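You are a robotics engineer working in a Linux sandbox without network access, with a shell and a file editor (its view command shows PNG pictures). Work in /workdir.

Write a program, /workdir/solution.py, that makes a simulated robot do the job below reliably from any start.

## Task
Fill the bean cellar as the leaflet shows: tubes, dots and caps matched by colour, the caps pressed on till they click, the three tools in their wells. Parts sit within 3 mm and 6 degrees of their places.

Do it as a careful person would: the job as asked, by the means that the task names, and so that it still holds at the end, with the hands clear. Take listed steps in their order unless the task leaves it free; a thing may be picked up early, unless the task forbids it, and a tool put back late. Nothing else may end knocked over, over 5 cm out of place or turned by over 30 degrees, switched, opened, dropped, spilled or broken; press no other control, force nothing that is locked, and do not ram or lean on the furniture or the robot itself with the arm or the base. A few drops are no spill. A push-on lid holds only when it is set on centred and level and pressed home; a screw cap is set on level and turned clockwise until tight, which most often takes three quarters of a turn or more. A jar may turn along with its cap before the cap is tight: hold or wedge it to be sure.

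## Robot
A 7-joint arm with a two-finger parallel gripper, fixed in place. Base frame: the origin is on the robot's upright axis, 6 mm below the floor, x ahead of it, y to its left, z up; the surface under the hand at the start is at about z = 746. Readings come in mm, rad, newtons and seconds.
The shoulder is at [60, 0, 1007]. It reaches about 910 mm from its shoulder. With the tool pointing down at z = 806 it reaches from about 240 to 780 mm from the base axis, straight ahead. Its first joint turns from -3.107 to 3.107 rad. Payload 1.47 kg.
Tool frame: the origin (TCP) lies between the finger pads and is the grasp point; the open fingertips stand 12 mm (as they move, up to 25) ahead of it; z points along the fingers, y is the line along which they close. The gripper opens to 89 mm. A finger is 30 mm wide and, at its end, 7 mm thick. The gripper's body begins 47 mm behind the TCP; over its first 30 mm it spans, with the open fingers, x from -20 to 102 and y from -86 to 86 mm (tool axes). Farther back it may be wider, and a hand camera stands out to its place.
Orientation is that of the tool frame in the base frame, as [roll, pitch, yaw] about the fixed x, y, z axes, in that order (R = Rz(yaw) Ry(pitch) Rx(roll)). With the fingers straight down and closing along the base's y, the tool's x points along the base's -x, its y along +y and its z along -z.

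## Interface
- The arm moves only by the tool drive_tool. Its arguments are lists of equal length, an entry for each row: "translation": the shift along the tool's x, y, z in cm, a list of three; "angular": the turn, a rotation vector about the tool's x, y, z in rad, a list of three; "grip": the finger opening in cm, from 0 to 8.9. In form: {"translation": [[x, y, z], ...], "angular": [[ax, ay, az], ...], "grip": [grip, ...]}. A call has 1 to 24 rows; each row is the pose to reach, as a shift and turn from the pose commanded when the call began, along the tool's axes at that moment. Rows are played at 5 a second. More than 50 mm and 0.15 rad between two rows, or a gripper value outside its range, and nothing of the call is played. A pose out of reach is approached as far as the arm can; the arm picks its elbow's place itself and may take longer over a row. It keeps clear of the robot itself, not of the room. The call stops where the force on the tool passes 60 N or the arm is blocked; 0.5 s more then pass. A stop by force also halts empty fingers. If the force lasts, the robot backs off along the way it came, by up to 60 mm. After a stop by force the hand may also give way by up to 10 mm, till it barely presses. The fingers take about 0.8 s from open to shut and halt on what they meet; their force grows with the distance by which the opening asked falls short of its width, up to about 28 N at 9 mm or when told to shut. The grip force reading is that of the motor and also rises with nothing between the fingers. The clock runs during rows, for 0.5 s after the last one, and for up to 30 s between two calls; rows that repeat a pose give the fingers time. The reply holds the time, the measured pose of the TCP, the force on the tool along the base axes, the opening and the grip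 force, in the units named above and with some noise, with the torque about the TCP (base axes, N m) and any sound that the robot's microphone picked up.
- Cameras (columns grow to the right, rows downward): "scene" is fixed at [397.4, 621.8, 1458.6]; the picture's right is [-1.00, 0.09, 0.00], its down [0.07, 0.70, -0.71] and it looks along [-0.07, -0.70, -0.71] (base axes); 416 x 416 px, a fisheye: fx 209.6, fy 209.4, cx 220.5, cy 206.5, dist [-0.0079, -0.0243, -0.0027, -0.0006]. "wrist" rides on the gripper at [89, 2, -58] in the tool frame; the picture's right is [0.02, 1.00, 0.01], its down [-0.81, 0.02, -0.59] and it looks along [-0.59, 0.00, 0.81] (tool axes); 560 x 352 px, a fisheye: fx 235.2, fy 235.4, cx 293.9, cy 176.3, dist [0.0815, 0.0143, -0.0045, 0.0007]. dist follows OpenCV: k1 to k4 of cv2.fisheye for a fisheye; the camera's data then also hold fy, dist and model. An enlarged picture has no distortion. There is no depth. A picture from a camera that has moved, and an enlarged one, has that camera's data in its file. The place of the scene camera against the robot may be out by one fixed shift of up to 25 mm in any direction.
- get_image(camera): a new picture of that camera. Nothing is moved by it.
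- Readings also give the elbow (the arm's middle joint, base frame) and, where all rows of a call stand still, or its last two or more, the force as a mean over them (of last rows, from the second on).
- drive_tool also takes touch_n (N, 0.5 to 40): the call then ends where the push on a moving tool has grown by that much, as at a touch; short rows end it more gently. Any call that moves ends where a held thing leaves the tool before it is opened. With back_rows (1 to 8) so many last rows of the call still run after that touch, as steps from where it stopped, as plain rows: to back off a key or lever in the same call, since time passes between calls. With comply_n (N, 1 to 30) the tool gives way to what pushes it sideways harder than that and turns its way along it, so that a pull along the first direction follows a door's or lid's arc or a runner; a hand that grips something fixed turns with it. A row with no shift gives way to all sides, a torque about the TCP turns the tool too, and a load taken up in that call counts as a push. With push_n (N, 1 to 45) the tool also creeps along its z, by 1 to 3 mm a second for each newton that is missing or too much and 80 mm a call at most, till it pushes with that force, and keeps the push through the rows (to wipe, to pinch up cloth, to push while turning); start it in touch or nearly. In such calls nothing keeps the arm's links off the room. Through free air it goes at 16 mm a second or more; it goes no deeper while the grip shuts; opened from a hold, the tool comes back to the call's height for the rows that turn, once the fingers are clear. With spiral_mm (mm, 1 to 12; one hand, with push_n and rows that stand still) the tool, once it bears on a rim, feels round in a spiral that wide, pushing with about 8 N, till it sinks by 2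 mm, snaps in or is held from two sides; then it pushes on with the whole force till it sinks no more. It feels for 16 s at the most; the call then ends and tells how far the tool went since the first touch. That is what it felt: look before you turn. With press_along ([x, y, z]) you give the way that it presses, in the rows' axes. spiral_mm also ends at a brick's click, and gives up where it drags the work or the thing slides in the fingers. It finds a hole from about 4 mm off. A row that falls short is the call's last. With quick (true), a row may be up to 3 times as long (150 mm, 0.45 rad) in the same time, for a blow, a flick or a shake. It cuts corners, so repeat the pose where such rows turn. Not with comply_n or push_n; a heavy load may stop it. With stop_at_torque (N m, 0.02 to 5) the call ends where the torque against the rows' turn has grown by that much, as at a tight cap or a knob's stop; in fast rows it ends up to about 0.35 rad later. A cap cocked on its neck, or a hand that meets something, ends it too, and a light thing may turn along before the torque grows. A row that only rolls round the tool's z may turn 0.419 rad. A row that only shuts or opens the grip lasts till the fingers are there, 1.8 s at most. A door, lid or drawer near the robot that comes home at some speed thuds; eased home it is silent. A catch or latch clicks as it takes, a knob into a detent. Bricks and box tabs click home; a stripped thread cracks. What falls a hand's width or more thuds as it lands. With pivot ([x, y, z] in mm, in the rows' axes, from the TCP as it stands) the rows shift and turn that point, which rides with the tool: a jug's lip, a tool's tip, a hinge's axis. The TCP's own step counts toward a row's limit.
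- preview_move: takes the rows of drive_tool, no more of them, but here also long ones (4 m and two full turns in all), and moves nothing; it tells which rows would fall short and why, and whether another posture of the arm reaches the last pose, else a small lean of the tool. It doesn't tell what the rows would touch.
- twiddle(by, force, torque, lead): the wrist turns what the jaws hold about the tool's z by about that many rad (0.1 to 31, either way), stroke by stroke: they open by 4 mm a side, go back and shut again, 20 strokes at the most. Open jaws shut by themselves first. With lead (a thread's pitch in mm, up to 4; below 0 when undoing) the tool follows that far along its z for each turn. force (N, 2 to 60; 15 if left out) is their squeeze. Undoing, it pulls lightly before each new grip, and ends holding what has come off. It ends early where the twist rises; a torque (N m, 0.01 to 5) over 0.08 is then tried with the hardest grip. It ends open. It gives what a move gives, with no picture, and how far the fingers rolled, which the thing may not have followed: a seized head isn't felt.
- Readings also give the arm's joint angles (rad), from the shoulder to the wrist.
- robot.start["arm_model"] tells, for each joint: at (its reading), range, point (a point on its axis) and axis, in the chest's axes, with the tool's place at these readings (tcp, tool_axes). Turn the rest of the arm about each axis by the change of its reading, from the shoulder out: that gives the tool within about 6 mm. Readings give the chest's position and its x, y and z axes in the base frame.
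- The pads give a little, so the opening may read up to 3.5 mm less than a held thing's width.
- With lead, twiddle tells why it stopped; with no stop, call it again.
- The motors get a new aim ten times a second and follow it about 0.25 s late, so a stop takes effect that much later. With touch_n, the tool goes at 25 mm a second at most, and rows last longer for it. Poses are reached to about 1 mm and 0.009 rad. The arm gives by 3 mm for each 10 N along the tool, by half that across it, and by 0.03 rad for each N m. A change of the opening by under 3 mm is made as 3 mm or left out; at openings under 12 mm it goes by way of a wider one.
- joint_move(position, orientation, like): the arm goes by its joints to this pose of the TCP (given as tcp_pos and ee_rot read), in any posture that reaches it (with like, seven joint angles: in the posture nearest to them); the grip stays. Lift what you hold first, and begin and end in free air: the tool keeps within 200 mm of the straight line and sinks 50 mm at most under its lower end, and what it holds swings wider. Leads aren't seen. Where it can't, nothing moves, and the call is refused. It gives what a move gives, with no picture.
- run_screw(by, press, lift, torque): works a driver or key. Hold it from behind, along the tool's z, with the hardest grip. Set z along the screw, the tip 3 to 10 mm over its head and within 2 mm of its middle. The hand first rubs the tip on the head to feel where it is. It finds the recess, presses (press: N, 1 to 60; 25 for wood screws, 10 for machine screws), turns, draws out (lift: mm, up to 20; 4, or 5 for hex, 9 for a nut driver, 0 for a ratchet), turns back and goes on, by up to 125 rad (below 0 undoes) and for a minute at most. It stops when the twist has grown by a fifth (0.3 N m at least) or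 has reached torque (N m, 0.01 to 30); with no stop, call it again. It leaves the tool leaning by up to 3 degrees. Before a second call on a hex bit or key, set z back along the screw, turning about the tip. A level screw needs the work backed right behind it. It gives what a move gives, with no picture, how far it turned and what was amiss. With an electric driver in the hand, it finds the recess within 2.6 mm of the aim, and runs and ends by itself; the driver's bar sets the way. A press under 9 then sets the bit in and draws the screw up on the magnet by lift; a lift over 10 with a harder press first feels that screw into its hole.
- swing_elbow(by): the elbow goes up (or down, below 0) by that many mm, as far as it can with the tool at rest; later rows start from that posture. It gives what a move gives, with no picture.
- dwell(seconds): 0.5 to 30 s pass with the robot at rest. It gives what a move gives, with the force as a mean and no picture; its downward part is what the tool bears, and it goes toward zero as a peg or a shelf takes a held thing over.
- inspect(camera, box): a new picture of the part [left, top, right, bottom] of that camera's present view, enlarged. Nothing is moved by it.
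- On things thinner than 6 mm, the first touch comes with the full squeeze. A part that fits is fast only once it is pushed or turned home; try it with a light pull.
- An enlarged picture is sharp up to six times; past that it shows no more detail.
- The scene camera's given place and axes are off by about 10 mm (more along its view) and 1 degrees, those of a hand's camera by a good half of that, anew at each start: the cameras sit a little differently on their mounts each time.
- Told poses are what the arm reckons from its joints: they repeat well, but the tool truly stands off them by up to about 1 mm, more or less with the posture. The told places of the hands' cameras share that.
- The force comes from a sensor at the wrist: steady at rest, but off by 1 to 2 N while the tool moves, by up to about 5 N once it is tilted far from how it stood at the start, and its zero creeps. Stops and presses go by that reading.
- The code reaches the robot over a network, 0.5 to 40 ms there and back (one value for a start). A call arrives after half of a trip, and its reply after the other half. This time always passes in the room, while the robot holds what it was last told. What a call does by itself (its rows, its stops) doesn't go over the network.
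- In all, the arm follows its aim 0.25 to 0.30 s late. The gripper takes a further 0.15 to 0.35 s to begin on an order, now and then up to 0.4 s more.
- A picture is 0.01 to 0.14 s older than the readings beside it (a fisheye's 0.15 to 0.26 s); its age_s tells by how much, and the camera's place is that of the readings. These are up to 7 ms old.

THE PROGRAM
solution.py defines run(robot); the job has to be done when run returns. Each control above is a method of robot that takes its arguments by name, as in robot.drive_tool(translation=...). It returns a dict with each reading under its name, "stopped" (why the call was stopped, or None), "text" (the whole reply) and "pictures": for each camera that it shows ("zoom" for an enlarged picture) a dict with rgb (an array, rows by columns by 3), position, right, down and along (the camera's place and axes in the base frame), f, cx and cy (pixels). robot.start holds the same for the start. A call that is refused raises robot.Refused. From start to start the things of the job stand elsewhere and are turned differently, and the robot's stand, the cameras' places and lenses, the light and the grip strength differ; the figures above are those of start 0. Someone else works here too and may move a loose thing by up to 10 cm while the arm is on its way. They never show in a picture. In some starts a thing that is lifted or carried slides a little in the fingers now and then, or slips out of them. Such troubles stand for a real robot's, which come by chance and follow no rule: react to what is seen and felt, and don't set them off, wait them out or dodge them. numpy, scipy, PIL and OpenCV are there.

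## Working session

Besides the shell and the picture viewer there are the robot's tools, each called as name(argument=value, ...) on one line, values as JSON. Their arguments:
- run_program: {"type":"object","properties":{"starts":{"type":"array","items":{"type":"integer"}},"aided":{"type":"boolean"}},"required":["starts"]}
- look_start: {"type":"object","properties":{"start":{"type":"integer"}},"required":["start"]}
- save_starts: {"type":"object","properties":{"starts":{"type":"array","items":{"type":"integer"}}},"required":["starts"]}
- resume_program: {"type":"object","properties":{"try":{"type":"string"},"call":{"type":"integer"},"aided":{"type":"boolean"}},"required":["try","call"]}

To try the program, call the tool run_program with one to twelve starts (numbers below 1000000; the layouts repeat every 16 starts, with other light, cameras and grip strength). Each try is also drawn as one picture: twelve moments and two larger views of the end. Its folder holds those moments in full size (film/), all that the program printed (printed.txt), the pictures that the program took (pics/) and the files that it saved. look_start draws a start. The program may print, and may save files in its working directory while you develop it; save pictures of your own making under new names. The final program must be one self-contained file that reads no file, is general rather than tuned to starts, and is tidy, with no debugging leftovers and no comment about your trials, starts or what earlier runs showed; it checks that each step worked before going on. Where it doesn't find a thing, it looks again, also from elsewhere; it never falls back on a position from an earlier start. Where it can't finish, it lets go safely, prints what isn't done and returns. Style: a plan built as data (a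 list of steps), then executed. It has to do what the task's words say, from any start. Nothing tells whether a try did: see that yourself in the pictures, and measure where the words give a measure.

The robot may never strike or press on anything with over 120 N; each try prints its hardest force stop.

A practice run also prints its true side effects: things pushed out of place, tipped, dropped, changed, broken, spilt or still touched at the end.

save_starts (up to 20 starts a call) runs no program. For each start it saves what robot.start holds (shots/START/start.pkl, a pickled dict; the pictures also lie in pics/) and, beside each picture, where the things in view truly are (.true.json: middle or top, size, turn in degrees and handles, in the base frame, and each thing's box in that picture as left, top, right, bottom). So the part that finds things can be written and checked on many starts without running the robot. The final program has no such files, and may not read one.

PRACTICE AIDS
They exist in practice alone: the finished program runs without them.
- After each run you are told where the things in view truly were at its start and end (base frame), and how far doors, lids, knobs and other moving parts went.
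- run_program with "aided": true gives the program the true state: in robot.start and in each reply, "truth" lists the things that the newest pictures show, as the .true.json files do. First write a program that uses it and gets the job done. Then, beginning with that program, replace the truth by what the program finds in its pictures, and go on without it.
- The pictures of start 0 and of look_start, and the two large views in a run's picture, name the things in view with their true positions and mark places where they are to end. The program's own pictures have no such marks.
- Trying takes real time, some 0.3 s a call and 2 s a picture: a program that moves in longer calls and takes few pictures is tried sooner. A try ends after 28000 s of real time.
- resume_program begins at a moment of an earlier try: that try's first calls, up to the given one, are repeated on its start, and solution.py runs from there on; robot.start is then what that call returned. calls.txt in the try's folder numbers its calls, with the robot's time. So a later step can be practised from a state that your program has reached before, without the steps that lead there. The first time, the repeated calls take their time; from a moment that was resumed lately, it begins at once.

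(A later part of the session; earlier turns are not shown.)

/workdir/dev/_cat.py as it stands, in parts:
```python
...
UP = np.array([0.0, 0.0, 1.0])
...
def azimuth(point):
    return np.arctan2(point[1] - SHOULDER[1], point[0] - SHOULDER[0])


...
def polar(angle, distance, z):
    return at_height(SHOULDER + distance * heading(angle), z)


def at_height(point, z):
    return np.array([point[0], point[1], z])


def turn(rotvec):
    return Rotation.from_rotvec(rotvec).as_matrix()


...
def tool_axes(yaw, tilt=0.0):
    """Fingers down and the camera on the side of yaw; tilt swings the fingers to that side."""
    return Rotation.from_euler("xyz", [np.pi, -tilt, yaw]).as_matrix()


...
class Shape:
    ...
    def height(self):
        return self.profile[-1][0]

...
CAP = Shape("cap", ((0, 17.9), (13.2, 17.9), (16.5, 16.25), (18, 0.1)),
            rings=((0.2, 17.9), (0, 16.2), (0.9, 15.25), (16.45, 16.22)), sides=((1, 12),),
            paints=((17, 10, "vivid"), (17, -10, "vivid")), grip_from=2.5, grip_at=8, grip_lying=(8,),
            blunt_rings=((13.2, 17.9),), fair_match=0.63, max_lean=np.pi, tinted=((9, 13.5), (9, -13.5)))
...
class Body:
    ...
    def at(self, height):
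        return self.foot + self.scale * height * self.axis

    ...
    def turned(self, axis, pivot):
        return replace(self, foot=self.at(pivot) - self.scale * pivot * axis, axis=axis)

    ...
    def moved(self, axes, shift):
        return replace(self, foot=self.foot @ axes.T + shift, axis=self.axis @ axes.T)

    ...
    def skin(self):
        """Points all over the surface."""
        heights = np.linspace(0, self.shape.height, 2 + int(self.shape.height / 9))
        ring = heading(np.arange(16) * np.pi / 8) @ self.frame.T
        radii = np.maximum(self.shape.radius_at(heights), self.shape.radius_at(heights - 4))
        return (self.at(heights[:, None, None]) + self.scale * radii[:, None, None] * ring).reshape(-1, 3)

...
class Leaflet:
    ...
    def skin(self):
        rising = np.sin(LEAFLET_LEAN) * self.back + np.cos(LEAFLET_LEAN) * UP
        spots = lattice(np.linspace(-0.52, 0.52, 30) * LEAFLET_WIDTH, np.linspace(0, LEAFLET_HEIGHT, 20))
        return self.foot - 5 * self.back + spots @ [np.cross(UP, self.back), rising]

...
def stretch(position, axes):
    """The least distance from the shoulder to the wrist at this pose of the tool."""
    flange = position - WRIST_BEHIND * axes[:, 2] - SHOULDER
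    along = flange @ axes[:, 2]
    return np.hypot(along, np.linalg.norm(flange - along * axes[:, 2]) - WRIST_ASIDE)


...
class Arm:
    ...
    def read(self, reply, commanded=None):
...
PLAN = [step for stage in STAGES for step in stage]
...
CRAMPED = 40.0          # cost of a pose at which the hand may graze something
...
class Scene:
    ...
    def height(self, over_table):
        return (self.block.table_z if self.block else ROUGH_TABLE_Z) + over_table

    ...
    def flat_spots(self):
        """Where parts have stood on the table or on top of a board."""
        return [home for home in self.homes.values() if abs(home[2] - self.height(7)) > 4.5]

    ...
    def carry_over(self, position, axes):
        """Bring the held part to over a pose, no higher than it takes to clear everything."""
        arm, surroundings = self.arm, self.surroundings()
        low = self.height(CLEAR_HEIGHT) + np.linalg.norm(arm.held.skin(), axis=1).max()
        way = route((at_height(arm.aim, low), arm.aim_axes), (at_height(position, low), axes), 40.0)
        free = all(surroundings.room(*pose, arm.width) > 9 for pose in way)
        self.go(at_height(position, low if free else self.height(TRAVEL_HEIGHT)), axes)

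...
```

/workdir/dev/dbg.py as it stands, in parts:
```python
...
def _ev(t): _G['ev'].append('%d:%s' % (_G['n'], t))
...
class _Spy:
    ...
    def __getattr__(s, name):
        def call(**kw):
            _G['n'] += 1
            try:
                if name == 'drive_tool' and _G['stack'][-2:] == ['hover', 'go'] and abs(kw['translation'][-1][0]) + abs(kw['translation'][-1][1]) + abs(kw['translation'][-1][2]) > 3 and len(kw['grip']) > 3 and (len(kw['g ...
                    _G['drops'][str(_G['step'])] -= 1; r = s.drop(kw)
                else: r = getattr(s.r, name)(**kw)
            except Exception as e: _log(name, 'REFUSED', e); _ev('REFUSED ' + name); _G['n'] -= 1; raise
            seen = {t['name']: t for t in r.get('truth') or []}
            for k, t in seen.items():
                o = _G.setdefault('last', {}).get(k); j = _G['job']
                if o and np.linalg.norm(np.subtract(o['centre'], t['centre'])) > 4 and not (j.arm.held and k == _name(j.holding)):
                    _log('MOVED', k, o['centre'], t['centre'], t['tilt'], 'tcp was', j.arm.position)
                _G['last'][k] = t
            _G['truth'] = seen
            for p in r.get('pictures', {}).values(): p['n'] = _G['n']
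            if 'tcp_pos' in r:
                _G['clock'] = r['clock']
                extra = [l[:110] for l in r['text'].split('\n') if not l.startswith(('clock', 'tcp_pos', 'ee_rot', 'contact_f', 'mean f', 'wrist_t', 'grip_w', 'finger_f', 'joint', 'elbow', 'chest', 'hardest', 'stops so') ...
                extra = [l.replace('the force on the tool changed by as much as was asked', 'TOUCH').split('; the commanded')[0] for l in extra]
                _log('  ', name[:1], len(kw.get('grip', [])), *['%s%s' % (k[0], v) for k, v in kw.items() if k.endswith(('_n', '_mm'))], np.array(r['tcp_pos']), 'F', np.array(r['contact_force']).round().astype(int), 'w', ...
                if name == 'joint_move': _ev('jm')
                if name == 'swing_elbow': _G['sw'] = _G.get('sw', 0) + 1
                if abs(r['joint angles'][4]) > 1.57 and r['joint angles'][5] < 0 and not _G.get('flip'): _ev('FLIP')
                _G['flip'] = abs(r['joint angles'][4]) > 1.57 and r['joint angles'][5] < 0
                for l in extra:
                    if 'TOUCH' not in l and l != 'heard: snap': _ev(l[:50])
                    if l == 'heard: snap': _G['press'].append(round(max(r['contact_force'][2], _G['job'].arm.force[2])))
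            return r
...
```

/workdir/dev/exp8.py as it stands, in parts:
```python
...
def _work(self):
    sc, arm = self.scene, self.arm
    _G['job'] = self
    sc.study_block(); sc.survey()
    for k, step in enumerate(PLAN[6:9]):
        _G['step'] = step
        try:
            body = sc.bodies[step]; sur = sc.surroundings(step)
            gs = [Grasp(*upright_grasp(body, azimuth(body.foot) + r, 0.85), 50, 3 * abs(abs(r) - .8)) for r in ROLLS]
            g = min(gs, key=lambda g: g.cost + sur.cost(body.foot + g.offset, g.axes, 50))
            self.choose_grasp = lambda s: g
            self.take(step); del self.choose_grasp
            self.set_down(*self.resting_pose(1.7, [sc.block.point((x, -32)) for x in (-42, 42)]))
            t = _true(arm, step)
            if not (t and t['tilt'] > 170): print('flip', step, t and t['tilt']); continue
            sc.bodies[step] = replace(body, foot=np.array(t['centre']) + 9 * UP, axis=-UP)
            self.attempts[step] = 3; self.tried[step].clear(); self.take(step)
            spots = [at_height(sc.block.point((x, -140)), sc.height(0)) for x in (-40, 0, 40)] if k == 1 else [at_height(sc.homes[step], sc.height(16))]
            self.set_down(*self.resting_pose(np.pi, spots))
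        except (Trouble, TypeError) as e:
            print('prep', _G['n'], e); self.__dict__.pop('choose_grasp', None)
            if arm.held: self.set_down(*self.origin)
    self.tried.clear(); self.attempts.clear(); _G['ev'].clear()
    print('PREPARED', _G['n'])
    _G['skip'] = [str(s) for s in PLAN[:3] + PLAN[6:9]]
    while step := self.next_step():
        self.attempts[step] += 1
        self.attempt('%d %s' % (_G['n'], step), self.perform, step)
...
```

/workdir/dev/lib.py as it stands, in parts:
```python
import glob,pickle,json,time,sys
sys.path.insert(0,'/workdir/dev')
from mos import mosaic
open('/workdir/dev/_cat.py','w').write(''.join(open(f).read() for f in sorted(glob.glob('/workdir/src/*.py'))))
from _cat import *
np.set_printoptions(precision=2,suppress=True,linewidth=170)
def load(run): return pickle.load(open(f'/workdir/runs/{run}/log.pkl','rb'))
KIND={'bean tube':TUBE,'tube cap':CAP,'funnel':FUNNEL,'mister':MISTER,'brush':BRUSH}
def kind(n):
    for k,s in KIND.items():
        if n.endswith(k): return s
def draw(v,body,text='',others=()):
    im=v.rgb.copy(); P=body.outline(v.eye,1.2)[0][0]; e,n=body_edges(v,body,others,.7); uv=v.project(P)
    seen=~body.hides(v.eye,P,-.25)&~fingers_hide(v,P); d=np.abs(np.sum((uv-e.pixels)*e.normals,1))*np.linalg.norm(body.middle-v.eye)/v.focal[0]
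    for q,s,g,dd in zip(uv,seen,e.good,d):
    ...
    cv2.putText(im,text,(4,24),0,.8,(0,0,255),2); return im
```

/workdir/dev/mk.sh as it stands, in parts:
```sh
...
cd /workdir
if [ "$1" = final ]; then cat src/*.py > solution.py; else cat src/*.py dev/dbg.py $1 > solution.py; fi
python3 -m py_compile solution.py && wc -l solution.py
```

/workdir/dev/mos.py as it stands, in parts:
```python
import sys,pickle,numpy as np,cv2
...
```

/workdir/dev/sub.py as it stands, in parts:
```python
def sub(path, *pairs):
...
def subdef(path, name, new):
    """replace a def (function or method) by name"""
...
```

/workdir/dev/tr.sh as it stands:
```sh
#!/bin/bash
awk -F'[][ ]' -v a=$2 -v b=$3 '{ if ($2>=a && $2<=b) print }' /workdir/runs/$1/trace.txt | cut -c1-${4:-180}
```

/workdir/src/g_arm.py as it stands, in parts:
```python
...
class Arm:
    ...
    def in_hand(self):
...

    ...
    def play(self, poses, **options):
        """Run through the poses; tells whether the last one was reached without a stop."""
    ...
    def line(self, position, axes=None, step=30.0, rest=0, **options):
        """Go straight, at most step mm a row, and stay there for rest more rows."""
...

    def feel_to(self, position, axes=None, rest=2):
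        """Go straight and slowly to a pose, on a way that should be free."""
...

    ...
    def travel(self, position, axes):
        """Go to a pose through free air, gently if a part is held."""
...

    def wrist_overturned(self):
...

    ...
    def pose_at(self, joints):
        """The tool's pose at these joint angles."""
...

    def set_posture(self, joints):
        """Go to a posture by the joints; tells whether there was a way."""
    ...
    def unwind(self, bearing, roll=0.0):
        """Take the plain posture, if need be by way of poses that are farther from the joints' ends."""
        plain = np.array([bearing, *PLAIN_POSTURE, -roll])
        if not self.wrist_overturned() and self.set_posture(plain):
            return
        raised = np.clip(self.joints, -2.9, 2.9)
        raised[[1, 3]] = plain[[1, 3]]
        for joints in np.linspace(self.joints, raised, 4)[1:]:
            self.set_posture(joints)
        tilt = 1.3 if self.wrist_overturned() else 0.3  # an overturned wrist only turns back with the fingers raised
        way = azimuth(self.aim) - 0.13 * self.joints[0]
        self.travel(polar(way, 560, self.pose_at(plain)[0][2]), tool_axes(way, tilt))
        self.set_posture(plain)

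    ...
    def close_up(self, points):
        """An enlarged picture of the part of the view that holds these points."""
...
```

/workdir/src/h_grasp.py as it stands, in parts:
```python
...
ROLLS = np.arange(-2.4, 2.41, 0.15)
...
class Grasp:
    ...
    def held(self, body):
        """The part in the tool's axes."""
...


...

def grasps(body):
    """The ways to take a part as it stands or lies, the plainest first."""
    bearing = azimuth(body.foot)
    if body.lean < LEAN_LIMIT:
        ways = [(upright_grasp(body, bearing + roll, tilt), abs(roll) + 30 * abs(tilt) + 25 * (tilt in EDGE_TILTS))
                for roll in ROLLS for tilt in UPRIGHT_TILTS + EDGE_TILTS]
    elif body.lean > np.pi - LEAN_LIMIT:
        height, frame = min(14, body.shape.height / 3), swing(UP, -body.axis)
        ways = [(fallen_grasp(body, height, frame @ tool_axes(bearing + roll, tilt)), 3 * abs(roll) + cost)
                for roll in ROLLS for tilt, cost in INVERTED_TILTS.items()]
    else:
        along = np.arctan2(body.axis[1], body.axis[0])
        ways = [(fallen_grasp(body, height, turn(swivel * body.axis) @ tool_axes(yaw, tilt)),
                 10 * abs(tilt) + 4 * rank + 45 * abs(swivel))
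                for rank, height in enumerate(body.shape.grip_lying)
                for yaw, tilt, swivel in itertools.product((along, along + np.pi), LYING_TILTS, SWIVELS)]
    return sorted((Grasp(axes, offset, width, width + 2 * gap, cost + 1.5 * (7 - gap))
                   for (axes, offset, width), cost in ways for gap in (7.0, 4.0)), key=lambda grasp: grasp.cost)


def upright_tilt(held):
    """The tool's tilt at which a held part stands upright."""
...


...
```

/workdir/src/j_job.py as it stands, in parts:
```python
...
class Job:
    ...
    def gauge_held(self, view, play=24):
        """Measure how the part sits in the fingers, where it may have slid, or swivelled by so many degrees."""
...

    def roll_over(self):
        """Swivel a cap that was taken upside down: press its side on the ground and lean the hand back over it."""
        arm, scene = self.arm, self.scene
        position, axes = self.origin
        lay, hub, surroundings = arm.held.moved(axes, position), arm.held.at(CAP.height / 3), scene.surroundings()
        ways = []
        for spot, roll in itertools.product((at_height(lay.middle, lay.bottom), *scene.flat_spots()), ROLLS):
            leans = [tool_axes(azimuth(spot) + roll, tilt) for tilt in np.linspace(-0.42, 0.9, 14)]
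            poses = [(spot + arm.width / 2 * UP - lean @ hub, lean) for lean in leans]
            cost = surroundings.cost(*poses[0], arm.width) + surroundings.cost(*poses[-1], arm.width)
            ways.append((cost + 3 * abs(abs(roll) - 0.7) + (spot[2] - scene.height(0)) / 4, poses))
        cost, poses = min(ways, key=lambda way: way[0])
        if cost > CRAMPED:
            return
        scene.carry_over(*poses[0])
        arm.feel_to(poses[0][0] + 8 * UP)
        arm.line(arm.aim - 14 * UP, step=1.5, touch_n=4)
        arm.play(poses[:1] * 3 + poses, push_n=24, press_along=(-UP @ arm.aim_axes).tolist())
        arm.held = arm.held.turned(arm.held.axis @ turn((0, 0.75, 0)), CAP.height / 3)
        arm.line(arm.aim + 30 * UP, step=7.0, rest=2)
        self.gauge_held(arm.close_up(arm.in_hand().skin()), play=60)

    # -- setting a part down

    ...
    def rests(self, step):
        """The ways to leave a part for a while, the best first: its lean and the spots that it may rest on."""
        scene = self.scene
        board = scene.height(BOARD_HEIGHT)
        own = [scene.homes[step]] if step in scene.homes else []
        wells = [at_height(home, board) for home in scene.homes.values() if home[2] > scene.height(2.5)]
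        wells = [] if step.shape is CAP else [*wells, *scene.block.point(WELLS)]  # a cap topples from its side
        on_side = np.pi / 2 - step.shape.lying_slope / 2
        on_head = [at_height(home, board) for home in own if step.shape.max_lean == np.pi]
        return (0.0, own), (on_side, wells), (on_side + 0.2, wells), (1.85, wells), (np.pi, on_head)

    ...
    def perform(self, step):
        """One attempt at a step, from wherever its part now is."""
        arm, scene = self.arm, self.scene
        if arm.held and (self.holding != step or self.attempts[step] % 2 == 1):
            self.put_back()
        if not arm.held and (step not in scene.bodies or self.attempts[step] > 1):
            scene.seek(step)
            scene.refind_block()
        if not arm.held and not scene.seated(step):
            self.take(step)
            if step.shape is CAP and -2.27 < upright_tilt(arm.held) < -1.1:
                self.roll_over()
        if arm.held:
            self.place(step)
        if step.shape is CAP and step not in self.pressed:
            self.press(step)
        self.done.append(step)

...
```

```bash
cd /workdir && dev/tr.sh 036_start167 410 428 230 | grep -v measure | sed 's/out of reach, approached as far as the arm can/OOR/; s/F \[[^]]*\] //' | cut -c1-190; echo; dev/tr.sh 036_start169 221 228 230 | grep -v measure | sed 's/out of reach, approached as far as the arm can/OOR/' | cut -c1-190; python3 - <<'E'
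import re
for l in open('/workdir/runs/036_start167/calls.txt').read().split('\n')[414:420]: print(l[:200])
E
```

```text
[410 834s]    d 4 [124.  423.5 903.5] w 33.5 J [-0.4  0.9 -1.6  0.4  2.3] T[131 431 883]/180
[411 835s]    s 0 [123.9 423.8 903.2] w 33.5 J [-0.3  0.7 -1.6  0.4  2.3] OOR: row 1 T[131 431 883]/180
[412 839s]    d 18 [204.2 633.1 903.3] w 33.5 J [ 0.9  0.7 -0.1  1.3  1.5] T[187 635 889]/102
[413 845s]    d 24 t5 [204.5 632.9 784.1] w 33.5 J [ 1.   0.6 -0.1  1.1  1.4] T[187 635 770]/102
[414 846s]    d 3 t5 [203.8 632.4 779.6] w 33.5 J [ 1.   0.6 -0.1  1.1  1.4] T[186 635 765]/102
[415 848s]    d 10 t4 [203.2 633.1 773.8] w 33.5 J [ 1.   0.6 -0.1  1.1  1.4] stopped in row 7: TOUCH 
[416 852s]    d 17 p24 [176.3 640.9 772.3] w 33.5 J [ 1.  -0.1 -0.9  1.3  2.2] T[185 640 751]/177
[417 854s]    d 7 [185.5 635.3 788.2] w 33.5 J [ 1.  -0.1 -0.9  1.3  2.2] T[194 634 767]/177
[418 854s] held [-4.5  0.2 13.2] -137.2 mid [194.2 634.  768. ] T[194 634 767]/177
[418 854s] SET_DOWN
[419 856s]    d 4 [185.3 635.9 900.6] w 33.5 J [ 0.8 -0.1 -0.8  1.4  2. ] T[194 635 880]/177
[420 860s]    d 17 [131.7 429.1 903.2] w 33.5 J [-0.2 -0.2 -2.  -0.   2. ] T[134 434 881]/168
[421 865s]    d 22 t3 [130.9 428.4 796.5] w 33.5 J [ 0.1 -0.3 -2.9  0.2  3. ] T[133 433 774]/168
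[422 867s]    d 24 t2 [131.4 428.7 790.1] w 33.5 J [ 0.1 -0.1 -2.9  0.3  3. ] stopped in row 9: TOUCH T[133 433 768]/168
[423 868s]    d 2 [131.4 428.7 790.1] w 44.0 J [ 0.1 -0.1 -2.9  0.3  3. ] T[132 431 766]/180
[424 871s]    d 10 [131.9 428.  902.7] w 44.0 J [-0.2 -0.  -2.2 -0.   2.1] T[132 431 766]/180
[424 871s] TROUBLE hover held like this, there is no room for the hand at its place
[424 871s] PERFORM red cap
[424 871s] SEEK red cap
[424 871s] CONFIRM red cap
[424 871s] viewpoints 7
[425 872s]    d 3 [131.8 427.6 971.9] w 44.0 J [-0.5  0.8 -2.  -0.5  2.1] T[198 437 766]/180
[426 873s]    d 2 [ 131.7  427.8 1022.7] w 44.0 J [-0.6  0.9 -2.1 -0.7  2.3] T[198 437 766]/180
[427 874s]    j 0 [ 137.3  473.2 1075.2] w 44.0 J [-0.4  0.9 -2.1 -0.7  2.2] T[198 437 766]/180
[428 875s]    j 0 [ 155.9  510.1 1129.4] w 44.0 J [-0.2  0.9 -2.1 -0.7  2.2] T[198 437 766]/180

[221 438s]    d 17 t5 [407.8 316.7 864.2] F [ 0  0 -1] w 30.8 J [ 0.1  0.2 -0.   0.8  1.3] T[408 317 829]/1
[221 438s] ENTER yellow tube
[222 438s] held [-0.7 -0.2 80.6] 0.2 mid [407.4 316.5 828.9] T[408 317 829]/1
[222 438s] block True [405.1 279.5 776. ] -42.78
[223 439s]    d 1 [408.5 315.8 858.5] F [ 0  0 -1] w 30.8 J [ 0.2  0.2 -0.1  0.8  1.3] T[409 316 823]/0
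[224 442s]    d 13 t2.5 [407.7 316.1 848.5] F [0 0 0] w 30.8 J [ 0.2  0.2 -0.1  0.8  1.3] T[408 316 813]/0
[224 442s] depth 8.17 off [0.  0.5]
[224 442s] depth 8.17 off [0.  0.5]
[225 446s]    d 18 t4 [408.1 316.3 827.8] F [0 0 0] w 30.8 J [ 0.2  0.2 -0.1  0.7  1.3] stopped in row 17: TOUCH T[409 317 792]/0
[225 446s] depth 28.87 off [0.3 0.2]
[226 448s]    d 2 [408.1 316.3 827.8] F [0 0 0] w 40.8 J [ 0.2  0.2 -0.1  0.7  1.3] T[409 317 792]/0
[227 450s]    d 7 [408.  316.3 894.9] F [0 0 0] w 40.8 J [ 0.1  0.2 -0.   0.9  1.2] T[409 317 792]/0
[228 450s] PERFORM red cap
[228 450s] grasp [-180.  -54.   72.] az 29 open 51 room -1.2
415 847.9 s drive_tool
416 851.8 s drive_tool
417 853.8 s drive_tool
418 853.8 s inspect
419 856.0 s drive_tool
420 859.9 s drive_tool
```

```bash
cd /workdir && f() { dev/tr.sh $1 $2 $3 300 | grep -v -E "measure|CONFIRM|viewpoints|SEEK|PERFORM" | sed 's/out of reach, approached as far as the arm can/OOR/; s/F \[[^]]*\] //; s/  */ /g' | cut -c1-170; }; f 036_start167 462 480; echo; f 036_start169 231 236; echo; grep -n "TROUBLE" runs/036_start163/trace.txt | sed -n 6,9p | cut -c1-80; f 036_start163 459 468
```

```text
[462 944s] joint_move REFUSED it found no way there; nothing moved
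[462 948s] d 24 [157. 597. 983.5] w 34.1 J [-1.1 2.9 3. -1.4 -2.3] OOR: row 12 (row 12: joint 3 at its end (1 is at the shoulder); sho T[156 596 962]/150
[462 948s] TROUBLE go the arm did not get there
[462 948s] SET_DOWN
[463 948s] d 2 [157.7 595.9 986.3] w 34.1 J [-1.1 2.9 3. -1.4 -2.3] OOR: row 1 (row 1: joint 3 at its end (1 is at the shoulder); short T[157 596 964]/150
[464 950s] j 0 [ 184.8 521.4 1044.5] w 34.1 J [-0.7 2.9 3. -1.4 -2.3] T[ 184 519 1023]/146
[465 951s] j 0 [ 198. 417.3 1078.1] w 34.1 J [-0.4 2.8 3. -1.4 -2.3] T[ 196 412 1057]/140
[466 952s] j 0 [ 193.8 295. 1079.3] w 34.1 J [ 0. 2.8 2.9 -1.4 -2.3] T[ 190 288 1059]/134
[467 956s] d 17 [ 194.6 544.1 1068.8] w 34.1 J [ 0.1 1.9 0.1 -0.7 -0.1] T[ 199 560 1054]/160
[468 956s] joint_move REFUSED it found no way there; nothing moved
[468 962s] d 24 [195.7 468. 942.2] w 34.1 J [ 1.3 -1. 3.1 -1.6 -1.3] OOR: row 17 (row 17: joint 5, 6 at its end (1 is at the shoulder); T[206 463 923]/175
[468 962s] TROUBLE go the arm did not get there
[468 962s] SET_DOWN
[469 963s] s 0 [195.6 468. 942.3] w 34.1 J [ 1.2 -0.9 3. -1.7 -1.3] OOR: row 1 T[132 431 766]/180
[470 964s] d 10 [194. 465. 939.4] w 34.1 J [ 1.3 -0.9 3.1 -1.7 -1.3] OOR: row 2 (row 2: joint 5, 6 at its end (1 is at the shoulder); sh T[132 431 766]/180
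[471 965s] d 3 [195.6 462.9 957.7] w 34.1 J [ 1.2 -0.9 3. -1.7 -1.3] OOR: row 1 (row 1: joint 5, 6 at its end (1 is at the shoulder); sh T[132 431 766]/180
[472 966s] j 0 [ 230.8 388.9 1057.5] w 34.1 J [ 0.8 -1. 3. -1.6 -1.3] T[132 431 766]/180
[473 968s] j 0 [ 251.4 291.8 1103.9] w 34.1 J [ 0.4 -1. 3. -1.6 -1.3] T[132 431 766]/180
[474 969s] j 0 [ 252.5 194.3 1103.2] w 34.1 J [ 0. -1. 2.9 -1.7 -1.3] T[132 431 766]/180
[475 974s] d 19 [ 544. 282.4 1067.4] w 34.1 J [-0.3 -1.4 0.4 -0.8 -0.5] T[132 431 766]/180
[476 974s] joint_move REFUSED it found no way there; nothing moved
[476 979s] d 24 [279.6 434.6 942.4] w 34.1 J [ 1.3 -0.9 3. -1.7 -1.3] OOR: row 18 (row 18: joint 5, 6 at its end (1 is at the shoulder); T[132 431 766]/180
[476 979s] TROUBLE go the arm did not get there
[476 979s] SET_DOWN
[477 980s] s 0 [279.9 434.2 942. ] w 34.1 J [ 1.3 -0.9 3. -1.7 -1.3] OOR: row 1 T[132 431 766]/180
[478 981s] d 10 [276.5 432.4 940.5] w 34.1 J [ 1.3 -0.9 3. -1.6 -1.3] OOR: row 2 (row 2: joint 5, 6 at its end (1 is at the shoulder); sh T[132 431 766]/180
[479 982s] d 3 [276.6 431. 957.4] w 34.1 J [ 1.2 -0.9 3. -1.7 -1.3] OOR: row 1 (row 1: joint 5, 6 at its end (1 is at the shoulder); sh T[132 431 766]/180
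[480 983s] j 0 [ 297.6 351. 1056.4] w 34.1 J [ 0.8 -1. 3.1 -1.7 -1.4] T[132 431 766]/180

[231 458s] d 21 [384.2 175.3 965. ] w 50.8 J [-1.1 -1.1 -0.2 0.4 -1. ] T[387 184 744]/180
[232 460s] d 5 [384.1 174.6 881.7] w 50.8 J [-1. -1.5 -0.3 0.1 -1.2] T[387 184 744]/180
[234 465s] d 21 t5 [383.6 174.7 790.5] w 50.8 J [-1. -2. -0.3 -0.1 -1.4] T[387 184 744]/180
[236 467s] d 8 t5 [384.2 174. 784. ] w 50.8 J [-1. -2. -0.3 -0.2 -1.4] stopped in row 3: TOUCH T[387 184 744]/180
[236 467s] TROUBLE reach_for something was in the way

596:[467 994s] TROUBLE go the arm did not get there
604:[472 1009s] TROUBLE hover held like this, there is no room for the hand at i
675:[520 1124s] TROUBLE reach_for something was in the way
721:[550 1198s] TROUBLE perform something was in the way
[459 975s] d 3 [ 430.8 -449.2 810.6] w 37.1 J [-1. 2. -0.4 -0.8 1.2] T[ 436 -457 790]/180
[459 975s] ROLL
[460 977s] d 4 [ 430.5 -448.7 906.6] w 37.1 J [-0.7 1.8 -0.7 -0.6 1.2] T[ 436 -457 886]/180
[461 978s] d 19 [ 449.7 -423.3 907. ] w 37.1 J [-1.1 1.6 -1.4 -1.1 1.9] OOR: row 5 (row 5: joint 1 at its end (1 is at the shoulder); short T[ 451 -425 884]/163
[462 980s] d 4 [ 450.5 -421.9 995. ] w 37.1 J [-0.8 1.6 -1.8 -1. 2.1] OOR: row 4 (row 4: joint 1 at its end (1 is at the shoulder); short T[ 452 -424 972]/163
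[463 982s] j 0 [ 463.3 -401.5 1089.4] w 37.1 J [-0.6 1.6 -1.8 -1.1 2.1] T[ 471 -403 1068]/166
[464 983s] j 0 [ 449.5 -385.7 1178.3] w 37.1 J [-0.3 1.6 -1.7 -1.1 2.1] T[ 463 -385 1160]/156
[465 984s] j 0 [ 414.2 -377.2 1254.4] w 37.1 J [-0. 1.2 -1.8 -1. 2.1] T[ 432 -375 1240]/142
[466 989s] d 22 [ 552.8 -264.6 1068.9] w 37.1 J [-0.7 1.4 -0.7 -1. 1.1] T[ 567 -272 1053]/160
[467 989s] joint_move REFUSED it found no way there; nothing moved
[467 994s] d 20 [ 514.2 -309.5 947.2] w 37.1 J [ 1.1 -0.4 -2.8 -1.6 2.5] OOR: row 14 (row 14: joint 6 at its end (1 is at the shoulder); sho T[ 503 -309 927]/127
[467 994s] TROUBLE go the arm did not get there
[467 994s] SET_DOWN
[468 998s] d 13 [ 440.3 -461.9 907.2] w 37.1 J [ 0.4 0.2 -1.1 -0.5 0.6] T[ 448 -467 887]/180
```

```bash
cd /workdir && grep -h " j 0 " runs/03[56]*/trace.txt runs/02[456]*/trace.txt | grep -E "1\.[34] +[-0-9. ]+\]" | grep -oE "w [0-9]+" | awk '{c[($2<40)?"held?":"open"]++} END{for(k in c)print k,c[k]}'; grep -h " p24 " runs/036*/trace.txt | grep -oE "F \[[^]]*\]|/[0-9]+$" | paste -s | cut -c1-900; cd dev; python3 - <<'E'
from lib import *
for r,roll,t,z in [(375,.75,.95,765),(375,1.5,.95,765),(450,.7,.95,765),(450,0,.95,765),(520,0,.95,765),(380,0,.57,1061),(340,0,.57,976),(330,0,0,800),(330,0,0,976),(420,0,.6,800),(300,0,0,800)]:
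    print(r,roll,t,z,round(stretch(polar(0,r,z),tool_axes(roll,t))), round(stretch(polar(0,r,880),tool_axes(roll,t))))
E
```

```text
open 262
held? 108
F [ 10 -13  27]	/133	F [ 3 -1 16]	/178	F [ 2 -1 15]	/178	F [ 4 -2 20]	/178	F [ 3  0 15]	/178	F [-14  10  26]	/172	F [-4  1 18]	/178	F [-22   8  39]	/120	F [ -7 -11  17]	/163	F [-7  6 36]	/97	F [-3  4 22]	/180	F [-11   4  20]	/175	F [-3  2 17]	/180	F [-20   5  29]	/134	F [-9 -4 28]	/89	F [-9  1 17]	/175	F [-19   0  28]	/137	F [-12   0  18]	/165	F [-19   0  28]	/137	F [-13  -5  21]	/172	F [-10 -11  39]	F [-6 -6 33]	F [-7 -8 33]	/89	F [-10 -10  50]	F [-8  0 20]	/180	F [0 0 1]	/138	F [-11   0  20]	/177	F [-14   1  35]	/157	F [  4 -13  36]	/90	F [  5 -11  31]	/138	F [1 0 0]	/101	F [  4 -14  36]	/105
375 0.75 0.95 765 217 192
375 1.5 0.95 765 350 343
450 0.7 0.95 765 276 253
450 0 0.95 765 260 210
520 0 0.95 765 318 279
380 0 0.57 1061 287 187
340 0 0.57 976 197 148
330 0 0 800 257 281
330 0 0 976 333 281
420 0 0.6 800 223 220
300 0 0 800 228 254
```

```bash
cd /workdir && python3 - <<'E'
import sys; sys.path.insert(0,'dev')
from sub import *
subdef('src/j_job.py','roll_over','''    def roll_over(self):
        """Swivel a cap that is held upside down: press its side on the ground and lean the hand back over it."""
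        arm, scene = self.arm, self.scene
        position, axes = self.origin
        lay, hub, surroundings = arm.held.moved(axes, position), arm.held.at(CAP.height / 3), scene.surroundings()
        tilts = np.linspace(max(upright_tilt(arm.held) + np.pi / 2, -0.45), 0.9, 20)
        ways = []
        for spot, roll in itertools.product((at_height(lay.middle, lay.bottom), *scene.flat_spots()), ROLLS):
            leans = [tool_axes(azimuth(spot) + roll, tilt) for tilt in tilts]
            poses = [(spot + arm.width / 2 * UP - lean @ hub, lean) for lean in leans]
            cost = surroundings.cost(*poses[0], arm.width) + surroundings.cost(*poses[-1], arm.width)
            ways.append((cost + crosswise_cost(roll) + (spot[2] - scene.height(0)) / 4, poses))
        cost, poses = min(ways, key=lambda way: way[0])
        if cost > CRAMPED:
            return
        scene.carry_over(*poses[0])
        arm.feel_to(poses[0][0] + 10 * UP)
        arm.line(arm.aim - 18 * UP, step=1.5, touch_n=4)
        arm.play(poses[:1] * 4 + poses, push_n=35, press_along=(-UP @ arm.aim_axes).tolist())
        arm.held = arm.held.turned(arm.held.axis @ turn((0, np.ptp(tilts) / 2, 0)), CAP.height / 2)
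        arm.line(arm.aim + 35 * UP, step=7.0, rest=2)
        self.gauge_held(arm.close_up(arm.in_hand().skin()), play=60)
''')
sub('src/j_job.py',
('''            if step.shape is CAP and -2.27 < upright_tilt(arm.held) < -1.1:
                self.roll_over()
''','''            for _ in range(2):
                if step.shape is CAP and -2.27 < upright_tilt(arm.held) < -1.2:
                    self.roll_over()
'''),
('return (0.0, own), (on_side, wells),','slanting = own if step.shape is CAP else []\n        return (0.0, own), (0.7, slanting), (on_side, wells),'))
sub('src/h_grasp.py',('3 * abs(roll) + cost)','crosswise_cost(roll) + cost)'),
('''def grasps(body):''','''def crosswise_cost(roll):
    """A hand that leans far does so best across the arm, where the wrist stays bent."""
    return 8 * abs(abs(roll) - 1.1)


def grasps(body):'''))
sub('src/g_arm.py',('''        tilt = 1.3 if self.wrist_overturned() else 0.3  # an overturned wrist only turns back with the fingers raised
        way = azimuth(self.aim) - 0.13 * self.joints[0]
        self.travel(polar(way, 560, self.pose_at(plain)[0][2]), tool_axes(way, tilt))
''','''        way, z = azimuth(self.aim) - 0.13 * self.joints[0], self.pose_at(plain)[0][2]
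        if self.wrist_overturned():  # it only turns back with the fingers raised
            self.travel(polar(way, 560, z), tool_axes(way, 1.3))
            if self.set_posture(plain):
                return
        self.travel(polar(way, 560, z), tool_axes(way, 0.2))
'''))
sub('dev/exp8.py',('(x, -32)','(x, -20)'),('3 * abs(abs(r) - .8)','crosswise_cost(r)'),('PLAN[6:9]):','PLAN[6:8]):'),('PLAN[:3] + PLAN[6:9]','PLAN[:2] + PLAN[6:8]'))
sub('dev/dbg.py',("if 'TOUCH' not in l and l != 'heard: snap': _ev(l[:50])","if 'TOUCH' not in l and l != 'heard: snap' and name != 'swing_elbow': _ev(l.replace('out of reach, approached as far as the arm can', 'OOR')[:44])"),("[:600])","[:330])"))
E
dev/mk.sh dev/exp8.py; awk 'length>120' src/*.py
```

```text
2107 solution.py
```

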